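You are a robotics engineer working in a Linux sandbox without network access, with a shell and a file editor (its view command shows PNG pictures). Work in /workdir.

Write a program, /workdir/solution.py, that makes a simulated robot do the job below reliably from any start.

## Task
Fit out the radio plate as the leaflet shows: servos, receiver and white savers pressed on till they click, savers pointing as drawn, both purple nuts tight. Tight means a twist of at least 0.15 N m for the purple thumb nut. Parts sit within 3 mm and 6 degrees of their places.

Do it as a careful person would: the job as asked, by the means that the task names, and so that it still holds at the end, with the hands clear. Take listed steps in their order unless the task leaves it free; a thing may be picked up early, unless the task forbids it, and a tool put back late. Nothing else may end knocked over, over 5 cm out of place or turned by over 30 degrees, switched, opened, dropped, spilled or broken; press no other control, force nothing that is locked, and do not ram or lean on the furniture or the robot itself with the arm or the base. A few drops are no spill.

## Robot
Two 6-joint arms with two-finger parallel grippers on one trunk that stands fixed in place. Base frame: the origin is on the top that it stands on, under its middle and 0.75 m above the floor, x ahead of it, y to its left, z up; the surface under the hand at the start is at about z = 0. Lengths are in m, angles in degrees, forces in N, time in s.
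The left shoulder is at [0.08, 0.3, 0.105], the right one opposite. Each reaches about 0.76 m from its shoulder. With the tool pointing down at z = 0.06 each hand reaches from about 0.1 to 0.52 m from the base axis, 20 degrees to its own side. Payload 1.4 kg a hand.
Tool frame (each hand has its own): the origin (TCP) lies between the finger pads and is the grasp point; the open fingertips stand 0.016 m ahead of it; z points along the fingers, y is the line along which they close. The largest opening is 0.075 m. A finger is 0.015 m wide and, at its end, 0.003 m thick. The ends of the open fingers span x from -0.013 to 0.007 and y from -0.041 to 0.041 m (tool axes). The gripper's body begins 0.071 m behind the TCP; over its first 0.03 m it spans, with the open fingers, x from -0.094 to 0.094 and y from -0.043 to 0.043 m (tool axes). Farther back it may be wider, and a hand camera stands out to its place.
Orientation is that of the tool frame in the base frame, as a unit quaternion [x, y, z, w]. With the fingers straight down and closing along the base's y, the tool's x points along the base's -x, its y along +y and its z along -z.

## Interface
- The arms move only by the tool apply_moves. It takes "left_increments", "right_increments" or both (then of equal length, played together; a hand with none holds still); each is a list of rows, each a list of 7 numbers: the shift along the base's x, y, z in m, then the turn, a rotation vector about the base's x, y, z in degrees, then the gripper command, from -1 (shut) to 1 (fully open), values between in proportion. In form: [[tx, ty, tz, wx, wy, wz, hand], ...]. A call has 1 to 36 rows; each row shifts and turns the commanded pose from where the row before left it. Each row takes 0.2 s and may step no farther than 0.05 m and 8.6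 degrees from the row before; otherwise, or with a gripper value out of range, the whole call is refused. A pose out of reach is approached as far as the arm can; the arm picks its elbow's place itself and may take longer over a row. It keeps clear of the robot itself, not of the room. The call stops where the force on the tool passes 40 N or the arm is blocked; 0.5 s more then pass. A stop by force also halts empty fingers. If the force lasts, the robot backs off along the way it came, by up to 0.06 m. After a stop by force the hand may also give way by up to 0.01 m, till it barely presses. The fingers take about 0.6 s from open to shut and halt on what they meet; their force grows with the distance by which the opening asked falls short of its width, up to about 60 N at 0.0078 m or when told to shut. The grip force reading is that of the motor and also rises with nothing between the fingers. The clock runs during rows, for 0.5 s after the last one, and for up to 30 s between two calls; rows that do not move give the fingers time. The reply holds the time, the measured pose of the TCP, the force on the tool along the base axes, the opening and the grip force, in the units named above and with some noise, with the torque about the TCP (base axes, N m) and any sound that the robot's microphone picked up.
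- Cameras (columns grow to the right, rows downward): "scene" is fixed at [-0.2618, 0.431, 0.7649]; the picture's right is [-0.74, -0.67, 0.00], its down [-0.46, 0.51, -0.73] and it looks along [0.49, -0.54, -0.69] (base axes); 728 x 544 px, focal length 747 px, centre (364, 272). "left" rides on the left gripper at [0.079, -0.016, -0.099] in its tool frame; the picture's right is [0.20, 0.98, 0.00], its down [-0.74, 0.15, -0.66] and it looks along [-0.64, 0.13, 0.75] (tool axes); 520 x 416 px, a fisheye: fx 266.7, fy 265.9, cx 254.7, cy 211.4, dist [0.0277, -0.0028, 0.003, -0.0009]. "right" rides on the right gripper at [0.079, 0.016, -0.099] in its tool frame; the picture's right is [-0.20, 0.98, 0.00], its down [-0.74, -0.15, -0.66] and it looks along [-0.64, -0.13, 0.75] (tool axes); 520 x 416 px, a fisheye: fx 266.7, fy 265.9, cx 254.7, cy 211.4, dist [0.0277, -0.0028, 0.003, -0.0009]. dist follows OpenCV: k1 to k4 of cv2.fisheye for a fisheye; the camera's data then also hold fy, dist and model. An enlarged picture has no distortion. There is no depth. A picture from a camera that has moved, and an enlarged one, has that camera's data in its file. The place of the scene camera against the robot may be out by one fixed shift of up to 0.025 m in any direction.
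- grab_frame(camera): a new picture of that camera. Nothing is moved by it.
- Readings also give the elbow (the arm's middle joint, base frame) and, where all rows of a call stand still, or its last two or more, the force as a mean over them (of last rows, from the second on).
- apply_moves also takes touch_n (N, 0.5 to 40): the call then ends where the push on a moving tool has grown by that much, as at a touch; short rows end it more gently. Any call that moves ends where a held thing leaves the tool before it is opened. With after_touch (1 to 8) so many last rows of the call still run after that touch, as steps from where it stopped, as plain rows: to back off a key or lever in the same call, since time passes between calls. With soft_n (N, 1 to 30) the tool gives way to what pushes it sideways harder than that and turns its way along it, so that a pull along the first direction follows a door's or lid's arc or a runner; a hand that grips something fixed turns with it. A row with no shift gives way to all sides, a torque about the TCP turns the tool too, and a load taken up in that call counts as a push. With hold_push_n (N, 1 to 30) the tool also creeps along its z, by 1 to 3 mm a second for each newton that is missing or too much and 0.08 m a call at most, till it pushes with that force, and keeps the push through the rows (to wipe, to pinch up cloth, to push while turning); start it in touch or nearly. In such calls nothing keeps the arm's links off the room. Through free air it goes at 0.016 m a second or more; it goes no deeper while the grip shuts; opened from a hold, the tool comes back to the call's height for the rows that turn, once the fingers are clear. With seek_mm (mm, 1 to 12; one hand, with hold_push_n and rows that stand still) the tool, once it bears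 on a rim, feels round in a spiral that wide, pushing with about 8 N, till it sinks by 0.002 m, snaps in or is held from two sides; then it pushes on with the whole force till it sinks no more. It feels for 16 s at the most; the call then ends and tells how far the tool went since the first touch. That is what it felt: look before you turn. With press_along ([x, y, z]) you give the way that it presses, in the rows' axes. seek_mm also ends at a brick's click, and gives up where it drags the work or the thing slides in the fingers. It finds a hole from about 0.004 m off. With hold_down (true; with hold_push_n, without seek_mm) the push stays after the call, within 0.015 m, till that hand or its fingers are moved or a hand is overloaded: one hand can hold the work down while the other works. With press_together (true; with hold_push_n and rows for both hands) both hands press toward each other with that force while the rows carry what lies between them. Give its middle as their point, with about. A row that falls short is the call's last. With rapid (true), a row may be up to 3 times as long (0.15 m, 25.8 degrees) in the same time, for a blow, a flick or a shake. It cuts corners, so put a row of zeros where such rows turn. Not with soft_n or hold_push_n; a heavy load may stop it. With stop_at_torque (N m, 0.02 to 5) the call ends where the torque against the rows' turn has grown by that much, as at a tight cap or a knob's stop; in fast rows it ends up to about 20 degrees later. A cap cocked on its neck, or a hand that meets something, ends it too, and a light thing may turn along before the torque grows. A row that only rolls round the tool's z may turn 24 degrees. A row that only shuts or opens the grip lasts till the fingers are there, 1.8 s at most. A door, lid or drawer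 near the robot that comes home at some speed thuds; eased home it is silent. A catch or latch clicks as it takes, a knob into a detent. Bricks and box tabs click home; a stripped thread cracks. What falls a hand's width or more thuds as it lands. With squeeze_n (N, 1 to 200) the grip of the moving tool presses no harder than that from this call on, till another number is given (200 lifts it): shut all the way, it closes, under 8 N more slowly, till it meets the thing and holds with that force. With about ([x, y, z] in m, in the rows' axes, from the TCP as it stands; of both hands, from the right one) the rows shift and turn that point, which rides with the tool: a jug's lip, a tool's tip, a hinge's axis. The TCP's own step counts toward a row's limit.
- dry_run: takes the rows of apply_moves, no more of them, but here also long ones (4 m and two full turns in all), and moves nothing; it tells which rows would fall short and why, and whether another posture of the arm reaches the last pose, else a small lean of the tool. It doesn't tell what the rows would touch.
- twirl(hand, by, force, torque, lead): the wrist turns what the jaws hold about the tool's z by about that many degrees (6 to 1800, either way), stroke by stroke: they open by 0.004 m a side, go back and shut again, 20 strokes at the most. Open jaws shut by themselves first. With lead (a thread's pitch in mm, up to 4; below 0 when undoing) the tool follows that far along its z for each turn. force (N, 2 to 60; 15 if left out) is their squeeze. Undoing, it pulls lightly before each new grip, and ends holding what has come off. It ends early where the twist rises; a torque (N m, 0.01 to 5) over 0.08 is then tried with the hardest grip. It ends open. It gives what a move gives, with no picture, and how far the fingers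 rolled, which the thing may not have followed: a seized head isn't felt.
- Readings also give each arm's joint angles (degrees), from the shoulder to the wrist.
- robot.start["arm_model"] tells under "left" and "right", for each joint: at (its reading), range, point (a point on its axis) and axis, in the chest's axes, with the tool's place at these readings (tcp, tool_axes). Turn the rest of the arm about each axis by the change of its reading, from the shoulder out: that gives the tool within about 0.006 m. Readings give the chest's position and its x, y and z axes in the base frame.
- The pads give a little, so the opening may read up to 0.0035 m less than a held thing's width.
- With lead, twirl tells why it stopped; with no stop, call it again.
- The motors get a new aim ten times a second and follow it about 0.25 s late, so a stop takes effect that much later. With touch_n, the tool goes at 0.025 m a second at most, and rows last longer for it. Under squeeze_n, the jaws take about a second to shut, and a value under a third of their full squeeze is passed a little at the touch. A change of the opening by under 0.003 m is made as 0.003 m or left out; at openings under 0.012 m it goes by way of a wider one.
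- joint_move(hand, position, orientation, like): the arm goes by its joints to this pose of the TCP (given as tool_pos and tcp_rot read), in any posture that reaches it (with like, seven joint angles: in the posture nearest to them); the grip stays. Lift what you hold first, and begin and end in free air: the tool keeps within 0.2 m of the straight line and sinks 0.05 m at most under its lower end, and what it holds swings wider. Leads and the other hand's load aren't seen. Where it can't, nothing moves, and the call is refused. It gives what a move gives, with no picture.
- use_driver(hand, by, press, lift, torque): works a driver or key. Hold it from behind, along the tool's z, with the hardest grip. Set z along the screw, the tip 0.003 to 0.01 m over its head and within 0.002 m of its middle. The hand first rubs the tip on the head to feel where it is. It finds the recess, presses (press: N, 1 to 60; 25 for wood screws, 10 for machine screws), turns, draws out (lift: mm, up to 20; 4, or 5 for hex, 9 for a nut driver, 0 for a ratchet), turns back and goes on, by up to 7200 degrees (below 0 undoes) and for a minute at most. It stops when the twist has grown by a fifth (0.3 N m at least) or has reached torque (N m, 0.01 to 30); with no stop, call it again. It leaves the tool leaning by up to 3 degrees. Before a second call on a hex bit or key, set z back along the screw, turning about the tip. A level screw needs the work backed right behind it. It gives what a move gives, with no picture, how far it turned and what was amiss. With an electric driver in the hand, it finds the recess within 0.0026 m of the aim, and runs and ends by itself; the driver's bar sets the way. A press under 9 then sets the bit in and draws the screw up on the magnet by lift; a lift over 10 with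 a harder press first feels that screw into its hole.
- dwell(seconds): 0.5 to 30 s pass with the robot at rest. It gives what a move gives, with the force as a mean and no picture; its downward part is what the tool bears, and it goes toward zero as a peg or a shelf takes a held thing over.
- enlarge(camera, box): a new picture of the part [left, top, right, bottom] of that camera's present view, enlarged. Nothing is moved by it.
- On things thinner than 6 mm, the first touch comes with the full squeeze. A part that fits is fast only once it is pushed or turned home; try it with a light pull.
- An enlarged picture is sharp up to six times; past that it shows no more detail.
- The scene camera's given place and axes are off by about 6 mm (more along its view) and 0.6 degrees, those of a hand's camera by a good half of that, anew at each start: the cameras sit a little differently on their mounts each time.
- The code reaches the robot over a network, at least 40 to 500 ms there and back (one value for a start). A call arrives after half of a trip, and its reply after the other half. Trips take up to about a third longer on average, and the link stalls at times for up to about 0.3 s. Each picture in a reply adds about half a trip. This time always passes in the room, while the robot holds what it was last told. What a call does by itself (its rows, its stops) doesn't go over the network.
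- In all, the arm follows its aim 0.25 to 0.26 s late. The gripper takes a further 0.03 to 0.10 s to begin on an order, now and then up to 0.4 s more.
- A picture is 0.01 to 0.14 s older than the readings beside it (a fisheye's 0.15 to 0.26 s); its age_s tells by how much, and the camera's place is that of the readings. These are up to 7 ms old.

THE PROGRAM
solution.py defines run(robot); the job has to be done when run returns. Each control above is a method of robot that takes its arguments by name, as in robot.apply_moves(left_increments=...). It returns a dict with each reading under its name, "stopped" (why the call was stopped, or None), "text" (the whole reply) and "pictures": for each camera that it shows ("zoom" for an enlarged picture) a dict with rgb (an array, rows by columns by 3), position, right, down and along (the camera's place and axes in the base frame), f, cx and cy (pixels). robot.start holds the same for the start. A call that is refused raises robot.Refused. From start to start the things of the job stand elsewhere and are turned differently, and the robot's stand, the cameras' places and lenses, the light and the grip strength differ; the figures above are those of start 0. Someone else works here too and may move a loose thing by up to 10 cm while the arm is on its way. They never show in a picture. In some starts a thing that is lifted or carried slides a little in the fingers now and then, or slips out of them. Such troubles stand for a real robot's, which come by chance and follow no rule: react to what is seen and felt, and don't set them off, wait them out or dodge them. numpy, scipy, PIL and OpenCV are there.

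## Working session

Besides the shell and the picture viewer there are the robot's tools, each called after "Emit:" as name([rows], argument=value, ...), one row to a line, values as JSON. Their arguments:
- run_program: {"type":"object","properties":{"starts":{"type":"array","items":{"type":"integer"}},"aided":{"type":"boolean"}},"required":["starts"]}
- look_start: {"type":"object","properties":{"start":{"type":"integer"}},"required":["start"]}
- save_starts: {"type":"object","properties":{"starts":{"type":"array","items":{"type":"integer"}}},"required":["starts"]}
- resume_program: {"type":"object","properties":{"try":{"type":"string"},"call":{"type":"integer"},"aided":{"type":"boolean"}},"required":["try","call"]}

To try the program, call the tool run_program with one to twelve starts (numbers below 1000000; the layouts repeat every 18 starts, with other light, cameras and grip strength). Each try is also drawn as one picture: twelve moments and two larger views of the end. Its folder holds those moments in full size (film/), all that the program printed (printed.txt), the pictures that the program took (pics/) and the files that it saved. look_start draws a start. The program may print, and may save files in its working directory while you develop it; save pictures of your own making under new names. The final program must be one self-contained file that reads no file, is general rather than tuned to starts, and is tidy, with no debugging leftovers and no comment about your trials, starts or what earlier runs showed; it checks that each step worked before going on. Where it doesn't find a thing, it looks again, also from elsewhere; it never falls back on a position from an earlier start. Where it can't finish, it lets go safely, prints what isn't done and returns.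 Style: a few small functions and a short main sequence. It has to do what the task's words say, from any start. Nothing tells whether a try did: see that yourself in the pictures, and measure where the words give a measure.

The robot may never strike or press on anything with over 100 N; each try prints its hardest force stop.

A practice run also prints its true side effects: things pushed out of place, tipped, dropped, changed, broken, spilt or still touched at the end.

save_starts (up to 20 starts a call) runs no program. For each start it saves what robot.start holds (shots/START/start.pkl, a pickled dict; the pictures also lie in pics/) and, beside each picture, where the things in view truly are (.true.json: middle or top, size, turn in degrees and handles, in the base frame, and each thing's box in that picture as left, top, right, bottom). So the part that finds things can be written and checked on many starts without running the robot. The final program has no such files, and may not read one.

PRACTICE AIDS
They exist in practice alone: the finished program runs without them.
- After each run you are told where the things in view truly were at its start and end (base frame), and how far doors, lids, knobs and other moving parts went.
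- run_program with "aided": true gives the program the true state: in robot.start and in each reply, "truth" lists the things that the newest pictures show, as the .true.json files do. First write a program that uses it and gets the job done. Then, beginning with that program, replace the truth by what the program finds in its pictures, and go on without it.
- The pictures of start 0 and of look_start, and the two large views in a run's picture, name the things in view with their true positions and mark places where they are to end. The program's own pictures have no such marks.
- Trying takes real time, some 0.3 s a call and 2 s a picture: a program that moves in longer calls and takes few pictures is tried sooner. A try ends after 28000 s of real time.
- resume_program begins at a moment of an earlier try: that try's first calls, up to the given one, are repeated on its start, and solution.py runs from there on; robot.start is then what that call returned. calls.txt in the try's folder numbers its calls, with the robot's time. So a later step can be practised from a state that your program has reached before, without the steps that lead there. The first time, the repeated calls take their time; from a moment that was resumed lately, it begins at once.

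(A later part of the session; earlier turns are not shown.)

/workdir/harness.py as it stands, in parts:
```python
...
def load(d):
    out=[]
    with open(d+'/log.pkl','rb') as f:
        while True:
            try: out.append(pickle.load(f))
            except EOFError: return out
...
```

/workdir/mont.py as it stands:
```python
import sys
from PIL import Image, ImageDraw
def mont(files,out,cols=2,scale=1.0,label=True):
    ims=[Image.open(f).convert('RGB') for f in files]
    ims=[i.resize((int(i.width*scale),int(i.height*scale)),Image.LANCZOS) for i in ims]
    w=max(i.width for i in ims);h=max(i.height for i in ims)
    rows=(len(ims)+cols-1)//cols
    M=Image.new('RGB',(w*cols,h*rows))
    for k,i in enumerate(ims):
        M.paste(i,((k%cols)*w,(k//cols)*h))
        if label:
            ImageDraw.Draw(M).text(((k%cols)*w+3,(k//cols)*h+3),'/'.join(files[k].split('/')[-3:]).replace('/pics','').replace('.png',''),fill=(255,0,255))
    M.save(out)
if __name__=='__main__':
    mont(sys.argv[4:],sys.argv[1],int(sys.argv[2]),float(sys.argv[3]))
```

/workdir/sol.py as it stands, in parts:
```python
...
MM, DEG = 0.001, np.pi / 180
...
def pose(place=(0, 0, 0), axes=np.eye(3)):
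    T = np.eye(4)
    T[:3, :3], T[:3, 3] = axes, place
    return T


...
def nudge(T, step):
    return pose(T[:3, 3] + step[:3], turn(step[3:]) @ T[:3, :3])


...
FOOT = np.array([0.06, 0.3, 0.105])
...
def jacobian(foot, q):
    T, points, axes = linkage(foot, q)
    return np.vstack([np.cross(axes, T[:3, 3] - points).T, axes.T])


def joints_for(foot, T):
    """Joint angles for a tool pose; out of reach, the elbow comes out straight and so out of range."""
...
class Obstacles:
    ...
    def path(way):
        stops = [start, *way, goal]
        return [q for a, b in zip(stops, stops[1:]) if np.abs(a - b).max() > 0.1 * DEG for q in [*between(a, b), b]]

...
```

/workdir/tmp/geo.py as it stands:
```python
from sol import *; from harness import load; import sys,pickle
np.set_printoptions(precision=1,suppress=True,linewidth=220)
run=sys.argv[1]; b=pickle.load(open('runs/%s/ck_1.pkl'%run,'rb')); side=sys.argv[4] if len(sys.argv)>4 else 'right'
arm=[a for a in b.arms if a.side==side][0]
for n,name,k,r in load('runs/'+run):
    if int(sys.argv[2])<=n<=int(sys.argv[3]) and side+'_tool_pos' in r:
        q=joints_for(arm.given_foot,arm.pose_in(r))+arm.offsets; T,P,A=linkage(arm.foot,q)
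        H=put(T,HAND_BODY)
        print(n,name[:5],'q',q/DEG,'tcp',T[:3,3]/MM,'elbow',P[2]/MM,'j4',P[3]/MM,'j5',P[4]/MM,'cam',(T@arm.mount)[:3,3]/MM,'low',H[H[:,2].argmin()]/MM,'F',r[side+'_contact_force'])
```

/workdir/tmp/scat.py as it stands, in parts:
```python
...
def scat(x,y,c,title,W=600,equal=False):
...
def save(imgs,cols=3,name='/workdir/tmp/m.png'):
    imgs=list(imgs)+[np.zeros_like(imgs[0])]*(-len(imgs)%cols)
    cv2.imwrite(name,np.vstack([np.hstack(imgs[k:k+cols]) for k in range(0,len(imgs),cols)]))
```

```bash
cd /workdir; f(){ awk -v a=$2 -v b=$3 '{n=substr($1,2,length($1)-2)+0; if(n>=a&&n<=b)print}' runs/$1/log.txt | sed -E 's/, array\(\[[^]]*\]\), array\(\[[^]]*\]\), array\(\[[^]]*\]\)\)//; s/\(array//' | cut -c1-${4:-150}; }; declare -f f > tmp/f.sh; echo 54; f 034_start54 112 150;  f 034_start54 296 306; f 034_start54 322 331; echo 57; f 034_start57 196 256
```

```text
54
[115] PLAN red servo right 0 0.0 None
[117] loose red servo 0.70 0.70 [ 0.   0.  -0.1 -0.   0.1  0. ]
[117] see_loose score 0.70/394 [242.7  60.9  21.8] 2.0s
[123] see_held score 0.63/288 [ 0.3  0.3  0.1 -0.2 -0.4 -0.2] 1.1s
[124]   >> apply_moves stopped in row 9 (right hand): the held thing left the tool; the commanded pose is now the measured one
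[125] SETBACK a move was cut short
[131] identify red servo [253.6 -16.8  10. ] 0.72/339
[131] identify score 0.72/339 red servo 2.0s
[131] PLAN red servo right -15 0.0 [258.4  55.1  10. ]
[133] loose red servo 0.74 0.74 [-0.  0.  0. -0.  0. -0.]
[133] see_loose score 0.74/286 [251.9 -14.2   8.8] 1.8s
[138] see_held score 0.82/242 [ 0.  -0.1 -0.9 -0.1 -0.3 -0.1] 1.6s
[140] see_held score 0.73/242 [ 0.  -0.   0.1  0.  -0.1 -0. ] 1.5s
[146] PLAN red servo right -45 0.0 [ 400. -260.    0.]
[149] loose red servo 0.77 0.77 [-0. -0. -0. -0.  0. -0.]
[149] see_loose score 0.77/407 [241.6  59.2  12.1] 2.4s
[298] see_held score 0.54/144 [ 0.4  0.1 -0.5  0.  -0.3  0. ] 1.1s
[299] see_plate score 0.57/190 ([-1.6,  0.3,  0.6, -0.1,  0.7, -0. ]) 1.6s
[299] OFF purple n [-0.3  0.2 25.6  0.8  0.5  0. ] F [2.2, 1.4, 1.7]
[303] see_held score 0.58/143 [-0.7  0.   0.7 -0.4 -0.6  0.1] 1.5s
[304] see_plate score 0.44/182 FAILED 2.0s
[304] SETBACK the plate is not where it was
[327] see_held score 0.63/141 [ 2.5  0.  -0.7  0.4  0.  -0. ] 1.0s
[329] see_held score 0.60/143 [ 0.7  0.1 -0.8  0.2  0.5  0. ] 1.6s
[330] see_plate score 0.48/195 FAILED 1.7s
[330] SETBACK the plate is not where it was
57
[199] see_held score 0.70/270 [-0.1 -0.1  0.1  0.2 -0.  -0.1] 1.0s
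[200] see_plate score 0.71/319 ([ 0.3,  0.1, -0.5, -0.3, -0.3,  0.2]) 1.1s
[200] OFF red serv [ 0.8  0.4 29.2 -0.   0.2  0.1] F [0.9, -1.2, 0.7]
[202] see_held score 0.70/211 [ 0.7  0.2 -0.4 -0.1  0.8 -0. ] 1.0s
[203] see_plate score 0.70/318 ([ 0.5,  0. , -0. , -0. , -0.2, -0. ]) 1.8s
[203] OFF red serv [-0.1 -0.4 20.5 -0.6  0.1  0.2] F [0.8, -0.2, 1.9]
[204] press 20
[206] press 25
[207]   >> apply_moves heard: snap
[208]   >> joint_move heard: pop
[209]   >> apply_moves heard: snap
[210] CHECKPOINT 3
[210] STEP 4 t 364.3
[212] identify purple nut [ 625.3 -384.7   10. ] 0.24/188
[213] identify purple nut [ 565.9 -343.9   10. ] 0.30/186
[213] identify score 0.30/186 purple nut 1.9s
[213] PLAN green receiver left -24 0.0 [160.  60.   0.]
[216] loose green receiver 0.84 0.84 [ 0. -0. -0. -0.  0. -0.]
[216] see_loose score 0.84/250 [479.4  -0.3   6.5] 1.8s
[223] see_held score 0.69/201 [ 1.1  0.1 -0.5 -0.3  0.5  0. ] 1.1s
[225] see_held score 0.71/201 [ 0.1 -0.  -0.3 -0.1 -0.   0. ] 0.9s
[232] identify purple nut [ 625.1 -385.4   10. ] 0.23/187
[233] identify purple nut [ 565.4 -343.7   10. ] 0.29/186
[233] identify score 0.29/186 purple nut 2.0s
[234] identify white saver [ 103.4 -446.1   10. ] 0.12/229
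[235] identify white saver [48.8 -3.3 10. ] 0.23/228
[235] identify score 0.23/228 white saver 2.1s
[236] identify white saver [ 103.4 -446.1   10. ] 0.11/229
[237] identify white saver [48.8 -3.3 10. ] 0.23/228
[237] identify score 0.23/228 white saver 2.4s
[237] PLAN green receiver right 0 0.0 None
[240] loose green receiver 0.85 0.85 [ 0. -0. -0. -0. -0. -0.]
[240] see_loose score 0.85/246 [157.4  60.3  13.6] 1.4s
[245] see_held score 0.76/208 [-0.2  0.2 -0.5 -0.6 -0.3 -0.1] 1.2s
[247] see_held score 0.71/208 [ 0.2  0.1 -0.2 -0.2  0.  -0.1] 1.0s
[248] see_plate score 0.75/374 ([ 0.3, -0.6,  0.3,  0. , -0. , -0.2]) 1.4s
[248] OFF green re [ 1.1 -3.9 56.4  0.2 -0.2  0.4] F [2.1, 3.0, 1.0]
[254] see_held score 0.74/197 [ 0.1  0.2 -0.5 -0.1 -0.5 -0.1] 1.5s
[255] see_plate score 0.47/321 FAILED 1.1s
[255] SETBACK the plate is not where it was
```

```bash
cd /workdir; ./py tmp/geo.py 034_start57 201 211 | sed -E 's/elbow.*F/F/'; python3 mont.py tmp/m.png 3 1 runs/034_start54/ov/0304_see_plate.jpg runs/034_start54/ov/0330_see_plate.jpg runs/034_start57/ov/0255_see_plate.jpg runs/034_start57/ov/0298_see_plate.jpg runs/034_start57/ov/0485_see_plate.jpg runs/034_start57/ov/0536_see_plate.jpg
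```

```text
201 apply q [ 26.5   2.7 112.   66.4  89.5  47.5] tcp [ 269.6 -162.9   78.1] F [0.8, -0.2, 1.9]
204 apply q [ 26.5   3.4 115.5  62.   89.5  47.7] tcp [ 269.5 -162.6   59.7] F [0.3, -0.2, 6.9]
205 apply q [ 26.6   3.2 116.1  61.2  89.5  47.8] tcp [ 269.5 -162.4   58.1] F [1.6, -1.4, 20.9]
206 joint q [ 26.4   3.  115.9  61.5  89.4  47.7] tcp [ 269.7 -162.7   59.6] F [0.4, -0.5, 3.8]
207 apply q [ 26.5   2.4 117.2  60.4  89.4  47.7] tcp [ 268.1 -163.    56.8] F [3.7, 0.5, 24.2]
208 joint q [ 26.4   2.1 116.9  60.5  89.3  47.7] tcp [ 269.5 -162.8   59.3] F [1.8, 0.9, 6.0]
209 apply q [ 26.4   2.1 116.8  60.2  88.8  47.7] tcp [ 270.5 -160.4   59.7] F [0.3, 0.3, 1.0]
210 apply q [ 26.3   0.8 110.7  68.   88.8  47.6] tcp [ 269.3 -161.7   91.9] F [0.9, 0.2, -1.2]
```

View /workdir/tmp/m.png

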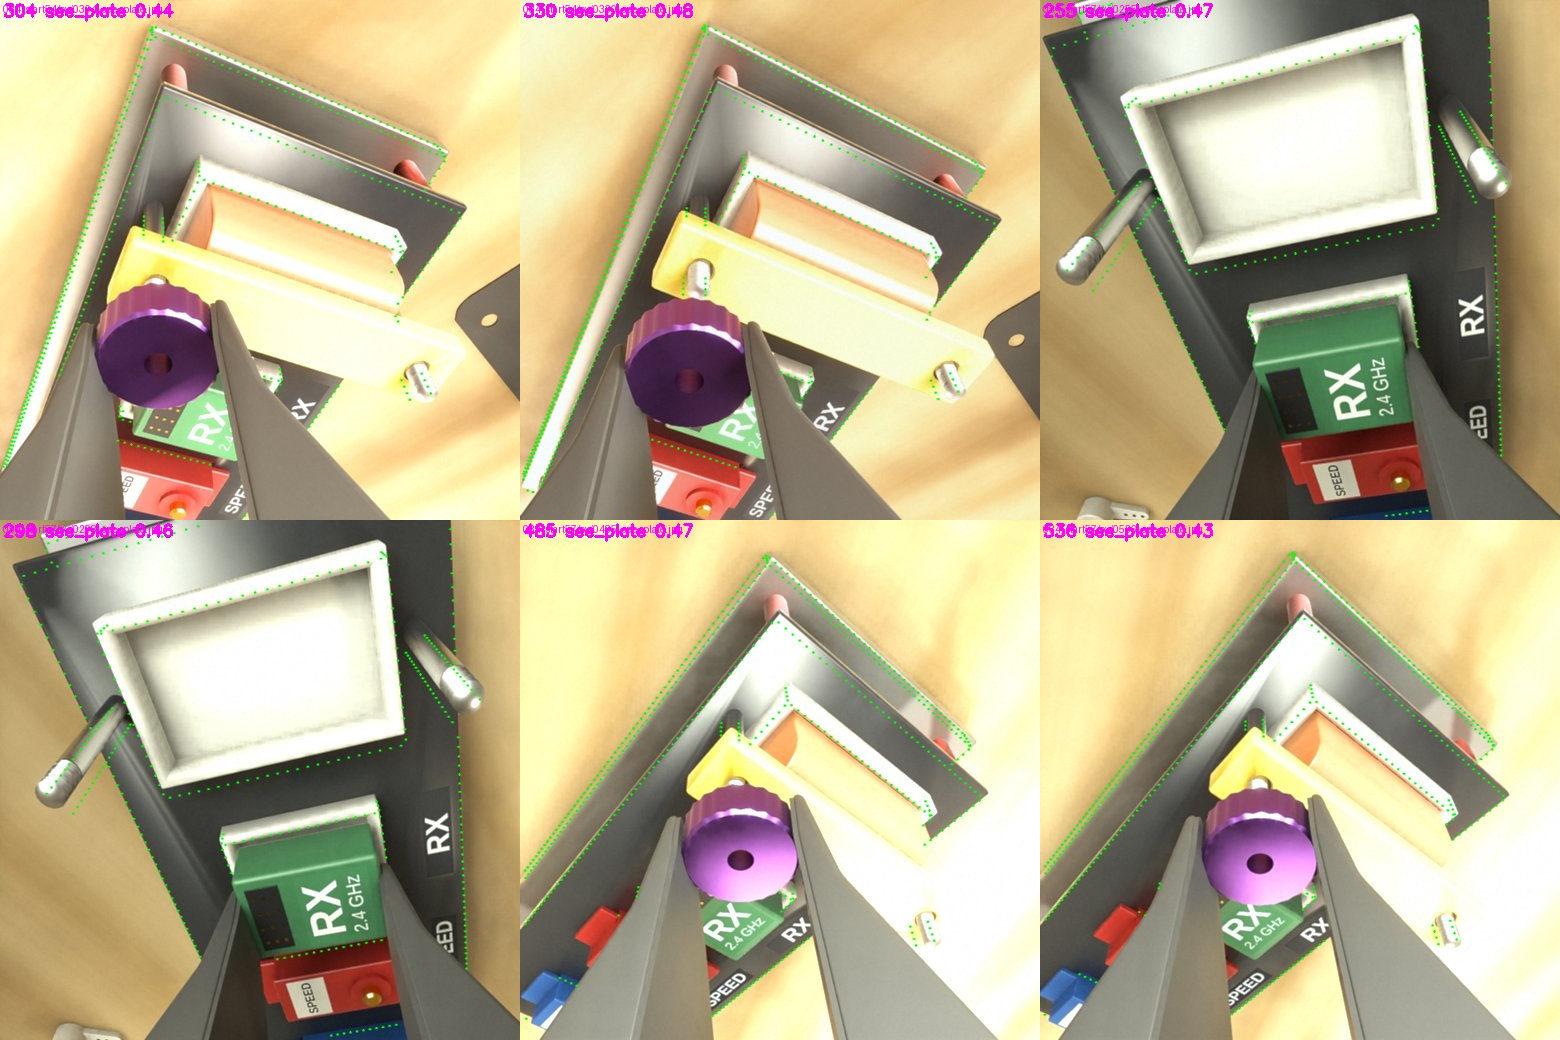

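```bash
cd /workdir; . tmp/f.sh; cat runs/03*/log.txt | grep -o "heard: .*" | sort | uniq -c; g(){ f $1 $2 $3 | grep -v -E "see_plate|see_held|identify"; }; echo 61; g 034_start61 105 212; g 034_start61 280 307; echo 62; g 034_start62 150 170; g 034_start62 300 327; g 034_start62 445 460; echo 65; g 034_start65 138 149
```

```text
      1 heard: pop
     55 heard: snap
61
[105] PLAN blue servo right -12 0.0 [150.5  83.5  10. ]
[109] loose blue servo 0.71 0.81 [   0.1    0.    -0.1 -119.   134.6   -0.2]
[109] see_loose score 0.81/313 FAILED 2.7s
[109] SETBACK it does not lie as it did
[114] PLAN blue servo right 0 0.0 [150.5  83.5  10. ]
[116] loose blue servo 0.83 0.82 [-0. -0.  0.  0.  0.  0.]
[116] see_loose score 0.83/314 [ 454.6 -245.3    8.7] 1.9s
[129] PLAN blue servo left -45 0.0 [160.  20.   0.]
[132] loose blue servo 0.09 0.15 [-21.5 -52.3  -7.9  80.7 -40.4  -9.2]
[132] see_loose score 0.15/387 FAILED 3.5s
[132] SETBACK it does not lie as it did
[147] PLAN blue servo left -40 0.0 [160. 100.   0.]
[150] loose blue servo 0.56 0.68 [ -0.    0.    0.   93.5 153.8   0.9]
[150] see_loose score 0.68/380 FAILED 2.7s
[150] SETBACK it does not lie as it did
[155] PLAN blue servo left -40 0.0 [220.  60.   0.]
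[157] loose blue servo 0.70 0.70 [-0. -0. -0. -0.  0. -0.]
[157] see_loose score 0.70/379 [148.3 169.4  12.6] 2.0s
[171] PLAN blue servo right 0 0.0 None
[175] loose blue servo 0.74 0.67 [ 0.1  0.3 -0.   0.4 -0.2 -0.1]
[175] see_loose score 0.74/386 [216.   65.5  24.4] 1.4s
[184] OFF blue ser [19.1 -1.3 81.8  0.2 -0.6  0. ] F [3.8, 2.8, 1.9]
[191] OFF blue ser [ 1.6  1.7 30.6  0.2  0.1  0. ] F [0.3, -0.1, 1.8]
[198] OFF blue ser [ 0.7  0.6 28.7  0.1  0.1  0.4] F [1.0, 0.1, 1.7]
[201] OFF blue ser [ 0.  -0.5 19.7 -0.9  0.1  0.3] F [-0.1, 0.2, 1.5]
[202] press 20
[204] press 25
[206] press 30
[208] SETBACK it does not go home
[286] OFF red serv [-1.  -1.6 83.1  0.5  0.4  0.6] F [2.0, 3.3, 0.9]
[290] OFF red serv [ 1.6  1.8 27.6 -0.4 -0.2 -0.3] F [1.5, -0.8, 1.5]
[293] OFF red serv [-0.2 -1.3 27.1  0.1  0.3  0.1] F [0.4, 0.2, 1.1]
[296] OFF red serv [ 0.1 -0.7 28.7  0.2  0.   0.2] F [0.6, 0.7, 1.6]
[299] OFF red serv [ 0.2  0.9 20.8  1.5  0.  -0.3] F [1.3, -0.5, 1.5]
[300] press 20
[302] press 25
[304] press 30
[306] SETBACK it does not go home
62
[150] OFF red serv [-1.2  1.7 29.5 -0.1  0.1 -0.2] F [-0.3, -0.6, 1.7]
[156] OFF red serv [ 0.7 -1.  30.5  0.   0.2 -0.1] F [0.8, -1.7, 2.3]
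[159] OFF red serv [ 0.2 -1.  29.4 -0.   0.1 -0.1] F [0.0, -0.5, 1.2]
[162] OFF red serv [ 0.1 -1.9 17.8 -0.9  0.1 -0.3] F [0.0, -0.7, 1.1]
[163] press 20
[165] press 25
[167] press 30
[169] SETBACK it does not go home
[307] OFF yellow b [ 4.4  4.4 33.8  2.9 -0.5  0.3] F [-5.0, -2.5, -3.8]
[311] OFF yellow b [-0.3 -0.8 19.  -1.9  0.1 -0.3] F [1.2, -0.4, 1.2]
[315] OFF yellow b [ 0.6 -1.1 20.5  0.2  0.3 -0.1] F [-0.3, -0.8, 2.8]
[318] OFF yellow b [-0.1  0.  20.8 -0.1  0.2  0.1] F [0.4, -0.1, 1.4]
[321] OFF yellow b [-0.   0.  13.   1.1  0.   0.1] F [0.5, -0.4, 1.9]
[322] press 6
[326] OFF yellow b [-0.3 -1.5  2.7  7.   0.2  0.8] F [0.4, -0.8, 2.8]
[326] SETBACK it does not go home
[447] CHECKPOINT 7
[447] STEP 8 t 792.4
[448] PLAN purple nut right 12 0.0 None
[450] loose purple nut 0.61 0.60 [-0.1 -0.   0.5  0.2  0.  -7.8]
[450] see_loose score 0.61/176 [ 353.5 -600.6    7.5] 1.0s
[458] SETBACK out of reach
65
[144] PLAN red servo left -45 0.0 [160.  60.   0.]
[147] loose red servo 0.75 0.75 [ 0. -0. -0.  0. -0.  0.]
[147] see_loose score 0.75/406 [ 396.8 -184.3   12.1] 1.9s
[148] SETBACK something is in the way
```

```bash
cd /workdir; G(){ ./py tmp/geo.py $@ | sed -E 's/elbow.*low \[[^]]*\]//'; }; G 034_start61 199 214; echo; G 034_start61 297 308; echo; G 034_start62 160 172; echo; G 034_start62 319 327; echo; ./py tmp/geo.py 034_start65 144 150 left;  ./py tmp/geo.py 034_start64 118 123; python3 mont.py tmp/m.png 3 1 runs/034_start61/ov/0109_see_loose.jpg runs/034_start61/ov/0132_see_loose.jpg runs/034_start61/ov/0150_see_loose.jpg runs/034_start61/ov/0201_see_plate.jpg runs/034_start62/ov/0326_see_plate.jpg runs/034_start65/ov/0147_see_loose.jpg
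```

```text
199 apply q [35.5 18.7 93.2 68.  89.4 85.2] tcp [310.1 -53.6  77.1]  F [-0.1, 0.2, 1.5]
202 apply q [35.6 19.3 96.5 64.  89.4 85.2] tcp [310.  -53.1  59.2]  F [2.3, 0.9, 7.5]
203 apply q [35.7 18.4 97.9 62.5 89.4 85.4] tcp [309.4 -52.9  57.9]  F [2.1, -2.1, 21.0]
204 joint q [35.5 18.5 97.7 62.7 89.2 85.3] tcp [310.  -53.2  59. ]  F [0.2, 0.2, 3.2]
205 apply q [ 35.2  16.7 100.4  59.8  88.4  85.1] tcp [309.3 -53.2  58. ]  F [0.4, -4.0, 24.8]
206 joint q [ 35.   16.6 100.2  60.1  88.2  85. ] tcp [309.5 -53.6  59.8]  F [1.0, -1.0, 4.3]
207 apply q [ 34.8  14.8 103.6  56.7  87.6  84.8] tcp [307.7 -54.7  55.9]  F [0.4, -4.4, 28.2]
208 joint q [ 34.6  14.4 103.2  56.9  87.4  84.7] tcp [309.1 -54.3  60. ]  F [1.4, -0.3, 5.8]
209 apply q [34.6 13.7 98.1 63.8 87.6 84.7] tcp [307.3 -56.2  85.6]  F [0.5, -0.5, -2.6]
210 apply q [34.6 13.6 98.1 63.7 87.7 84.8] tcp [307.4 -56.   85.8]  F [-0.8, 0.5, -3.2]
211 apply q [  0.4 -13.7  97.1  74.1  91.1   0.7] tcp [ 296.  -295.4  207.8]  F [-0.8, 0.2, -2.9]
212 apply q [ 69.6  23.   82.5  70.9  89.7 -78.9] tcp [223.2  48.6  97. ]  F [-2.6, -4.5, -2.3]
213 apply q [ 81.4  29.3  79.9  70.3  89.6 -92.6] tcp [153.3  98.6  68.2]  F [-0.7, -5.7, -2.0]

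297 apply q [ 51.5  10.3 103.4  66.1  89.3 -79.2] tcp [274.9 -79.3  77.8]  F [1.3, -0.5, 1.5]
300 apply q [ 51.6  11.6 106.1  62.6  89.6 -79. ] tcp [275.3 -79.4  59.7]  F [1.2, 1.7, 8.5]
301 apply q [ 51.9  10.8 107.2  61.4  90.2 -78.7] tcp [275.3 -79.7  59.2]  F [-1.5, 1.4, 20.4]
302 joint q [ 51.9  10.6 107.2  61.5  90.2 -78.7] tcp [275.2 -79.8  60.2]  F [-0.5, 0.1, 2.6]
303 apply q [ 52.2   9.4 109.1  59.5  90.7 -78.4] tcp [274.7 -79.9  58.8]  F [-3.6, 0.3, 25.0]
304 joint q [ 52.2   9.3 108.9  59.6  90.8 -78.4] tcp [274.9 -79.9  60.3]  F [0.8, 0.9, 5.4]
305 apply q [ 52.6   8.1 111.4  57.2  91.4 -77.8] tcp [273.  -81.4  55.9]  F [-4.1, 0.5, 29.1]
306 joint q [ 52.7   7.5 111.1  57.4  91.5 -77.9] tcp [274.  -80.   60.7]  F [-0.1, 0.7, 5.7]
307 apply q [ 52.6   6.7 106.   64.2  91.3 -77.9] tcp [272.5 -82.   86.1]  F [-0.8, -0.2, -3.3]
308 apply q [ 52.6   6.6 106.   64.1  91.3 -77.9] tcp [272.6 -81.8  86.3]  F [0.1, -0.4, -3.0]

160 apply q [ 15.4  10.4 102.2  66.1  90.1  22.4] tcp [ 329.3 -224.9   76.9]  F [0.0, -0.7, 1.1]
163 apply q [ 15.4  11.2 105.4  62.   90.1  22.4] tcp [ 329.9 -224.6   58.9]  F [1.2, -0.2, 5.8]
164 apply q [ 15.5  10.5 106.4  60.9  90.2  22.4] tcp [ 329.9 -224.5   57.5]  F [2.5, -1.5, 20.0]
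165 joint q [ 15.3  10.3 106.2  61.3  90.1  22.3] tcp [ 329.8 -225.1   59.5]  F [0.5, 0.3, 5.1]
166 apply q [ 15.4   9.3 107.9  59.4  90.3  22.5] tcp [ 329.3 -225.2   56.6]  F [1.7, -0.4, 25.8]
167 joint q [ 15.3   9.2 107.4  60.   90.1  22.3] tcp [ 329.6 -225.5   59.4]  F [2.2, 1.2, 4.7]
168 apply q [ 15.2   7.8 109.8  57.7  90.1  22.4] tcp [ 327.8 -225.9   55.5]  F [1.5, 0.2, 29.6]
169 joint q [ 15.2   7.5 109.1  58.2  90.1  22.4] tcp [ 329.5 -225.7   59.4]  F [0.5, 0.3, 6.0]
170 apply q [ 15.2   7.  104.   64.7  90.2  22.3] tcp [ 328.  -226.6   84.4]  F [1.3, 0.5, -2.8]
171 apply q [ 15.2   7.1 103.9  64.7  90.2  22.3] tcp [ 328.2 -226.5   84.6]  F [0.0, -0.3, -3.2]
172 apply q [  0.4 -13.2  95.9  75.   90.4   0.5] tcp [ 307.8 -314.4  206. ]  F [-0.1, 0.8, -2.0]

319 apply q [29.4 20.6 83.4 74.9 90.4 36.3] tcp [ 340.8 -129.6  102.1]  F [0.5, -0.4, 1.9]
322 apply q [29.5 20.7 85.9 72.2 90.5 36.3] tcp [ 341.4 -129.4   90.2]  F [3.5, 0.0, 6.8]
323 apply q [29.5 20.7 85.9 72.2 90.5 36.3] tcp [ 341.4 -129.4   90.2]  F [2.3, 0.6, 7.1]
324 joint q [29.4 20.6 85.9 72.3 90.5 36.4] tcp [ 341.4 -129.9   90.9]  F [0.4, -0.8, 2.8]
327 apply q [29.4 20.5 79.4 78.8 90.6 36.2] tcp [ 341.2 -130.4  120. ]  F [-1.5, -1.3, -2.1]

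145 apply q [  0.2 -13.   94.2  77.1  89.6   4.5] tcp [301.6 305.5 219.7] elbow [ 20.6 299.8 362.2] j4 [253.5 300.8 459.2] j5 [280.8 300.9 390.4] cam [190.  294.9 282.7] low [172.2 282.3 269.1] F [1.1, 0.0, 0.9]
146 apply q [-51.1  41.9  72.   23.7 107.1  22.3] tcp [ 395.5 -168.1   53.9] elbow [183.3 147.2 301.5] j4 [339.2 -46.  257. ] j5 [370.6 -84.8 202.3] cam [354.6 -47.   67.5] low [339.6 -39.3  48. ] F [-4.7, 5.5, -0.6]
148 apply q [-51.3  43.6  72.1  21.3 107.3  22.2] tcp [ 396.8 -174.5   41.8] elbow [186.3 142.2 296.1] j4 [340.4 -50.5 243.7] j5 [371.9 -89.8 189.5] cam [356.5 -53.   54.2] low [341.6 -45.5  34.6] F [0.2, -0.8, 2.7]
149 apply q [-51.3  43.6  72.2  21.3 107.3  22.2] tcp [ 396.8 -174.4   41.6] elbow [186.3 142.2 296.1] j4 [340.4 -50.4 243.5] j5 [371.9 -89.7 189.3] cam [356.5 -52.9  54. ] low [341.6 -45.4  34.4] F [-0.2, -1.2, 2.5]
150 apply q [-51.4  43.7  72.4  21.1 107.1  22.2] tcp [ 396.6 -174.    39.5] elbow [186.4 141.9 295.8] j4 [340.3 -50.6 241.8] j5 [371.7 -89.8 187.4] cam [356.2 -52.6  52.3] low [341.3 -45.1  32.7] F [-0.1, 0.1, 1.8]
119 apply q [51.3 45.3 57.1 53.6 91.7  3. ] tcp [370.4 100.2  58.2] elbow [ 174.4 -139.8  289.7] j4 [332.2  57.  295.6] j5 [351.   80.5 228. ] cam [283.   27.3 115.1] low [260.9  24.5 103.1] F [-5.4, -5.0, -2.0]
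121 apply q [51.1 45.  59.9 50.2 91.4  3.2] tcp [372.6 101.8  48.6] elbow [ 174.5 -140.9  290.5] j4 [333.   55.3 285.1] j5 [352.5  79.5 217.9] cam [284.7  28.3 104. ] low [307.  -14.7  91.7] F [0.8, 0.8, 2.1]
122 apply q [51.1 45.  60.  50.1 91.6  3.1] tcp [372.7 101.6  48.3] elbow [ 174.3 -140.8  290.5] j4 [332.5  55.6 284.8] j5 [352.1  79.8 217.7] cam [284.7  28.2 103.6] low [262.7  25.7  91.4] F [0.2, -1.7, 1.2]
123 apply q [51.2 45.3 53.1 56.8 91.8  3.4] tcp [372.  101.8  76.7] elbow [ 174.6 -139.8  289.6] j4 [331.8  56.  313.2] j5 [351.2  80.2 246.1] cam [283.7  28.8 132.1] low [261.7  26.3 119.8] F [-3.2, -6.1, -2.5]
```

View /workdir/tmp/m.png

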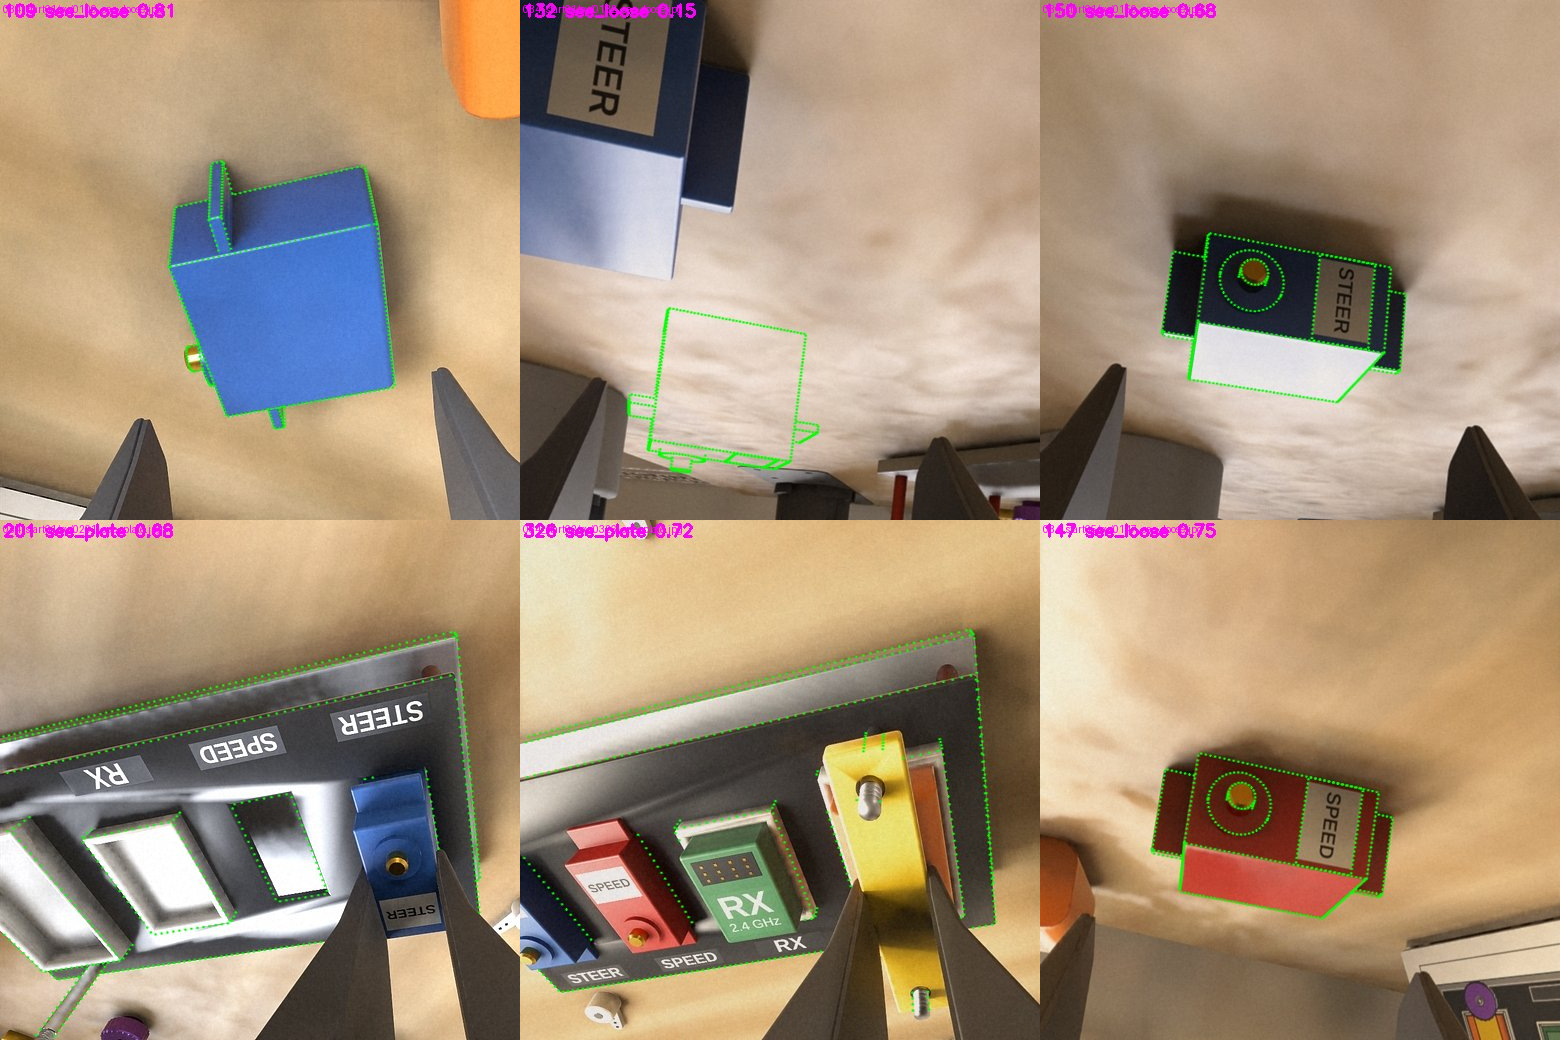

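```bash
cd /workdir; cat > tmp/stiff.py <<'EOF'
from sol import *; from harness import load; import glob,sys
np.set_printoptions(precision=2,suppress=True,linewidth=220,floatmode='fixed')
foot=FOOT*[1,-1,1]
P=lambda r:pose(r['right_tool_pos'],Rotation.from_quat(r['right_tcp_rot']).as_matrix())
for d in sorted(glob.glob('runs/034_start*')):
    D=[]
    for n,name,k,r in load(d):
        if name=='start': aim=P(r); continue
        if name=='joint_move' and k['hand']=='right': aim=P(r) if r['stopped'] else pose(k['position'],Rotation.from_quat(k['orientation']).as_matrix())
        if name=='apply_moves' and 'right_increments' in k:
            for row in k['right_increments']: aim=nudge(aim,np.r_[row[:3],np.radians(row[3:6])])
            if r['stopped'] or 'hold_push_n' in k or 'out of reach' in r['text']: continue
            q=joints_for(foot,P(r)); lead=joints_for(foot,aim)-q
            tau=-jacobian(foot,q).T@np.r_[r['right_contact_force'],r['right_moment']]
            D.append(np.r_[lead,tau,r['right_contact_force'][2]])
    D=np.array(D)
    if len(D)<30: continue
    print(d[-2:],len(D),'K',np.array([np.polyfit(D[:,j],D[:,6+j],1)[0] for j in range(6)]),'off',np.array([np.polyfit(D[:,j],D[:,6+j],1)[1] for j in range(6)]),'corr',np.array([np.corrcoef(D[:,j],D[:,6+j])[0,1] for j in range(6)]))
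    if d.endswith('64'):
        sys.path.insert(0,'tmp'); from scat import *
        save([scat(D[:,j]/DEG,D[:,6+j],D[:,12],'joint %d'%(j+1),W=450) for j in range(6)])
EOF
./py tmp/stiff.py; for d in runs/034*; do grep -E "PLAN.*None|press|snap|pop" $d/log.txt | sed -E 's/^\[[0-9]+\] *//; s/PLAN [a-z]+ ([a-z]+) .*/\n\1/; s/press //; s/>> [a-z_]+ heard: //' | tr '\n' ' ' | sed 's/  / | /g' | cut -c1-260; echo; done; cat fitdims.py
```

```text
54 262 K [19.92 19.29 49.95  4.29 -4.15  2.91] off [ 0.02  0.12  0.00 -0.03 -0.05  0.01] corr [ 0.53  0.49  0.86  0.10 -0.29  0.37]
55 161 K [12.51 15.52 47.78  3.21 -1.35  1.64] off [ 0.07  0.10 -0.08 -0.07 -0.05  0.01] corr [ 0.35  0.35  0.76  0.09 -0.14  0.23]
57 349 K [13.02 18.23 43.08  4.34 -3.65  2.55] off [ 0.05  0.09  0.01 -0.04 -0.06  0.01] corr [ 0.43  0.49  0.76  0.12 -0.25  0.31]
58 226 K [17.74 23.32 37.98  8.62 -3.68  3.01] off [ 0.02  0.14 -0.01  0.04 -0.05  0.01] corr [ 0.56  0.63  0.79  0.28 -0.27  0.43]
59 37 K [ 23.35 -26.50  61.50  -4.95   2.39   3.01] off [-0.01 -0.07  0.09 -0.23  0.01 -0.02] corr [ 0.62 -0.86  0.93 -0.11  0.14  0.44]
60 361 K [10.10 24.35 40.95 -5.74 -1.93  3.15] off [ 0.08  0.22 -0.05 -0.10 -0.05  0.02] corr [ 0.27  0.42  0.74 -0.19 -0.14  0.37]
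61 252 K [18.55 20.18 51.94  6.21 -1.95  3.68] off [ 0.03  0.12 -0.04 -0.04 -0.02 -0.01] corr [ 0.45  0.49  0.84  0.14 -0.16  0.34]
62 377 K [17.27 17.86 43.65 -9.00 -3.83  3.82] off [ 0.06  0.17 -0.08 -0.12 -0.05  0.01] corr [ 0.43  0.43  0.80 -0.25 -0.29  0.47]
63 210 K [24.25 22.61 47.32  9.34 -2.56  2.66] off [-0.01  0.09 -0.02 -0.02 -0.01 -0.00] corr [ 0.56  0.56  0.80  0.24 -0.22  0.36]
64 1263 K [ 0.66 22.32  2.04 -0.05 -3.30  0.34] off [ 0.06  0.30  1.07 -0.26 -0.11  0.03] corr [ 0.17  0.66  0.04 -0.00 -0.16  0.20]
65 91 K [25.03 22.60 44.31  4.44 -3.01  5.12] off [ 0.01  0.06 -0.05 -0.03 -0.01 -0.00] corr [ 0.55  0.54  0.80  0.11 -0.18  0.61]
 servo 20 snap | servo | servo 20 snap | receiver | receiver 16 snap | battery 6 | bar 6 | nut | nut | nut | nut | saver 16 snap | saver 16 snap 

 servo | servo 20 snap | servo 20 snap | receiver 16 snap | battery 6 | bar 6 | nut | nut | saver 16 20 snap | saver 16 snap 


 servo 20 snap | servo 20 25 snap pop snap | receiver | receiver | receiver 16 snap | battery 6 | bar 6 | nut | nut | nut | nut | saver 16 snap | saver 16 20 snap 

 servo 20 snap | servo 20 snap | receiver 16 20 snap | battery 6 | bar 6 | nut | nut | saver 16 snap | saver 16 snap 


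 servo 20 snap | servo 20 snap | receiver | receiver 16 snap | battery 6 | bar 6 | nut | nut | saver 16 20 snap | saver | saver 16 snap 

 servo 20 25 30 | servo 20 snap | servo 20 25 30 | servo 20 snap | receiver 16 snap | battery 6 | bar 6 | nut | nut | saver 16 snap | saver 16 20 snap 

 servo 20 snap | servo 20 25 30 | servo 20 snap | receiver 16 snap | battery 6 | bar 6 | bar 6 | nut | nut | nut | saver 16 snap | saver 16 snap 

 servo 20 snap | servo 20 snap | receiver 16 snap | battery 6 | bar 6 | nut | nut | saver 16 20 snap | saver 16 20 snap 

 servo 20 snap | servo 20 snap | receiver 16 snap | battery 6 | bar 6 | nut | nut | saver 16 20 25 30 | saver 16 20 25 30 | saver 16 20 25 30 | saver 16 20 25 30 | saver 16 20 25 30 | saver 16 20 25 30 | saver 16 snap | saver 16 snap 

 servo 20 snap | servo 20 snap | receiver 16 snap | battery 6 | bar | bar | bar 

import sys,pickle,glob; sys.path.insert(0,'/workdir')
from sol import *
np.set_printoptions(precision=2,suppress=True,linewidth=200)
U=np.r_[[MM]*3,[DEG]*3]
def fits(pattern):
    out=[]
    for f in sorted(glob.glob('/workdir/runs/'+pattern+'/fits.pkl')):
        with open(f,'rb') as h:
            while True:
                try: e=pickle.load(h)
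                except EOFError: break
                e['run']=f.split('/')[-2]; e['view']=View(e['pic'],e['cam']); out.append(e)
    return out
def rows(shape,T,view,screens,spread,dshapes):
    P,px,al,w=visible_edges(shape,T,view,screens)
    if not len(P): return None
    ac=al[:,::-1]*[-1,1]
    sl=np.stack([((view.pixels(P+1e-5*a)-px)*ac).sum(1)/1e-5 for a in (X,Y,Z)],1)
    off,clear=nearest_edges(view,px,al,spread); B=[]
    from scipy.spatial import cKDTree
    for s2,h in dshapes:
        P2=visible_edges(s2,T,view,screens)[0]; d,i=cKDTree(P2).query(P); D=np.where((d<abs(h)*MM*3)[:,None],P2[i]-P,0)/h
        B.append((D*sl).sum(1))
    return np.c_[sl,np.cross(P-T[:3,3],sl)],np.array(B).T,off,w*clear/(1+(off/spread)**2)**2/(1.5*spread)**2
def refine(make,p,free,E,prior,spreads=(3,2.5,2,1.5,1.2,1.2,1.2),reg=2.0):
    p=dict(p)
    for sg in spreads:
        S=make(p); ds=[]
        for k in free:
            for h in (.002,-.002):
                S2=make({**p,k:p[k]+h})
                if len(S2.edges)==len(S.edges): break
            ds.append((S2,h))
        H=np.eye(len(free))/reg**2; g=np.zeros(len(free))
        for e in E:
            info,T0=prior(e)
            m=Match([(S,e['view'])],e['pose'],info,T0,e['screens'],(sg*1.5,sg,sg)); e['pose'],e['score']=m.pose,m.score
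            r=rows(S,e['pose'],e['view'],e['screens'],sg,ds)
            if r is None: continue
            A,B,o,w=r; Haa=A.T@(A*w[:,None])+info; Hab=A.T@(B*w[:,None]); ga=A.T@(w*o)+info@gap(e['pose'],T0)
            H+=B.T@(B*w[:,None])-Hab.T@np.linalg.solve(Haa,Hab); g+=B.T@(w*o)-Hab.T@np.linalg.solve(Haa,ga)
        for k,x in zip(free,np.linalg.solve(H,g)*1.2): p[k]=round(float(p[k]+x),3)
    print('score %.3f n=%d'%(np.mean([e['score'] for e in E]),len(E)),' '.join('%s=%.2f(%.2f)'%(k,p[k],s) for k,s in zip(free,np.sqrt(np.diag(np.linalg.inv(H))))))
    return p
def show(S,E,out,cols=4,scale=1.0):
    from PIL import Image
    ims=[]
    for e in E:
        img=e['view'].rgb.copy()
        for u in visible_edges(S,e['pose'],e['view'],e['screens'])[1]: cv2.circle(img,tuple(np.round(u*16).astype(int)),10,(0,255,0),-1,cv2.LINE_AA,4)
        cv2.putText(img,'%s %d %.2f'%(e['run'],e['n'],e['score']),(3,16),0,.5,(255,0,255),1); ims.append(cv2.resize(img,(int(520*scale),)*2))
    while len(ims)%cols: ims.append(ims[0]*0)
    Image.fromarray(np.vstack([np.hstack(ims[i:i+cols]) for i in range(0,len(ims),cols)])).save(out)
def servo_p(p):
    s=Shape(1.0).prism(rectangle(0,0,p['a'],p['b']),0,p['h'],radius=p['r'])
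    for y in (-1,1): s.prism(rectangle(0,y*(p['fb']+19)/2,p['fa'],(p['fb']-19)/2),p['f0'],p['f1'],radius=p['fr'])
    s.prism(circle(0,p['sy'],p['br']),p['h'],p['bh'],(.7,0,.7)); s.prism(circle(0,p['sy'],p['sr'],24),p['bh'],p['sh'],(2,1,2),p['srr'])
    return s.rim(rectangle(0,p['ly'],p['la'],p['lb']),p['h']+p['lz'],1.5)
SERVO=dict(a=10,b=20,h=38,r=.8,fb=27,fa=10,f0=26,f1=28.5,fr=.6,sy=-10,br=6.7,bh=40,sr=2.8,sh=44,srr=.6,ly=10.65,la=9.9,lb=6.25,lz=0)
def rx_p(p): return Shape(1.0).prism(rectangle(0,0,p['a'],p['b']),0,p['h'],radius=p['r']).rim(rectangle(0,p['ly'],p['la'],p['lb']),p['h']+p['lz'],2)
RX=dict(a=13,b=18,h=17,r=1,ly=10.9,la=10.2,lb=4.2,lz=0)
def bat_p(p):
    s=Shape(1.2); s.axes=turn(np.pi/2*X)
    return s.prism(np.vstack([circle(x,z,p['c'],8,k*np.pi/2,(k+1)*np.pi/2) for k,(x,z) in enumerate(np.roll(rectangle(0,p['h']/2,p['a']-p['c'],p['h']/2-p['c']),2,0))]),-p['b'],p['b'],radius=p['r'])
BAT=dict(a=14.5,b=26,h=29,c=7,r=.3)
def bar_p(p):
    s=Shape(1.2).prism(rectangle(0,0,p['a'],p['b']),0,p['h'],radius=p['r'])
    for y in (-p['y'],p['y']): s.rim(circle(0,y,p['hr'],24),p['h'],3,out=-1).rim(circle(0,y,p['hr'],24),0,3,up=-1,out=-1)
    return s
BAR=dict(a=9,b=44,h=8,r=.8,y=35,hr=2.75)
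def nut_p(p):
    s=Shape(.8).prism(circle(0,0,p['R']),p['z'],p['h'],radius=p['r']).prism(circle(0,0,p['n']),0,p['z'],(0,1,1))
    return s.rim(circle(0,0,p['hr'],24),p['h'],3,out=-1).rim(circle(0,0,p['hr'],24),0,3,up=-1,out=-1)
NUT=dict(R=12,z=5,h=15,r=.3,n=6.5,hr=2.65)
def saver_p(p):
    s=Shape(.7).prism(circle(0,0,p['R']),0,p['h'],radius=p['r'])
    s.prism(np.vstack([circle(0,p['y1'],p['w1'],9,np.pi,2*np.pi),[[p['w0'],-5],[-p['w0'],-5]]]),p['a0'],p['a1'],radius=p['ar'])
    for k in ('d0','d1','d2'): s.rim(circle(0,p[k],p['dr'],8),p['a1'],2,out=-1)
    return s.rim(circle(0,0,p['hr'],24),p['h']+p['hz'],2,out=-1)
SAVER=dict(R=7.5,h=12,r=.1,y1=-20.85,w1=3,w0=4.5,a0=0,a1=3.45,ar=.1,d0=-12.9,d1=-16.9,d2=-20.85,dr=.85,hr=2.3,hz=0)
def plate_p(p):
    s=Shape(2.5).prism(rectangle(0,0,p['ba'],p['bb']),p['b0'],p['b1'],(.5,.3,.3),p['br']); s.prism(rectangle(0,0,p['da'],p['db']),42-p['dt'],42,(1,0.3,0),p['dr'])
    for x in (p['w0'],p['w1']): s.rim(rectangle(x,0,p['wa'],p['wb']),42,.7,out=-1)
    for x,a,b,t in ((p['rx'],p['ra'],p['rb'],p['rt']),(p['px'],p['pa'],p['pb'],p['pt'])):
        s.prism(rectangle(x,0,a,b),42,t,(1.5,1.5,1.5),p['tr']); s.rim(rectangle(x,0,a-p['wall'],b-p['wall']),t-p['wz'],.5,out=-1)
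    for y in (-p['sy'],p['sy']): s.prism(circle(p['sx'],y,p['sr'],24),42,p['st'],(1,0,1),p['srr'])
    return s
PL=dict(ba=100,bb=48,b0=0,b1=10,br=.5,da=96,db=44,dt=2,dr=.01,w0=-74,w1=-30,wa=10.3,wb=20.35,rx=14,ra=16.4,rb=21.45,rt=49.7,px=66,pa=18.1,pb=29.6,pt=52.8,tr=.01,wall=2.9,wz=0,sy=35,sx=66,sr=2.5,st=90,srr=1.5)
```

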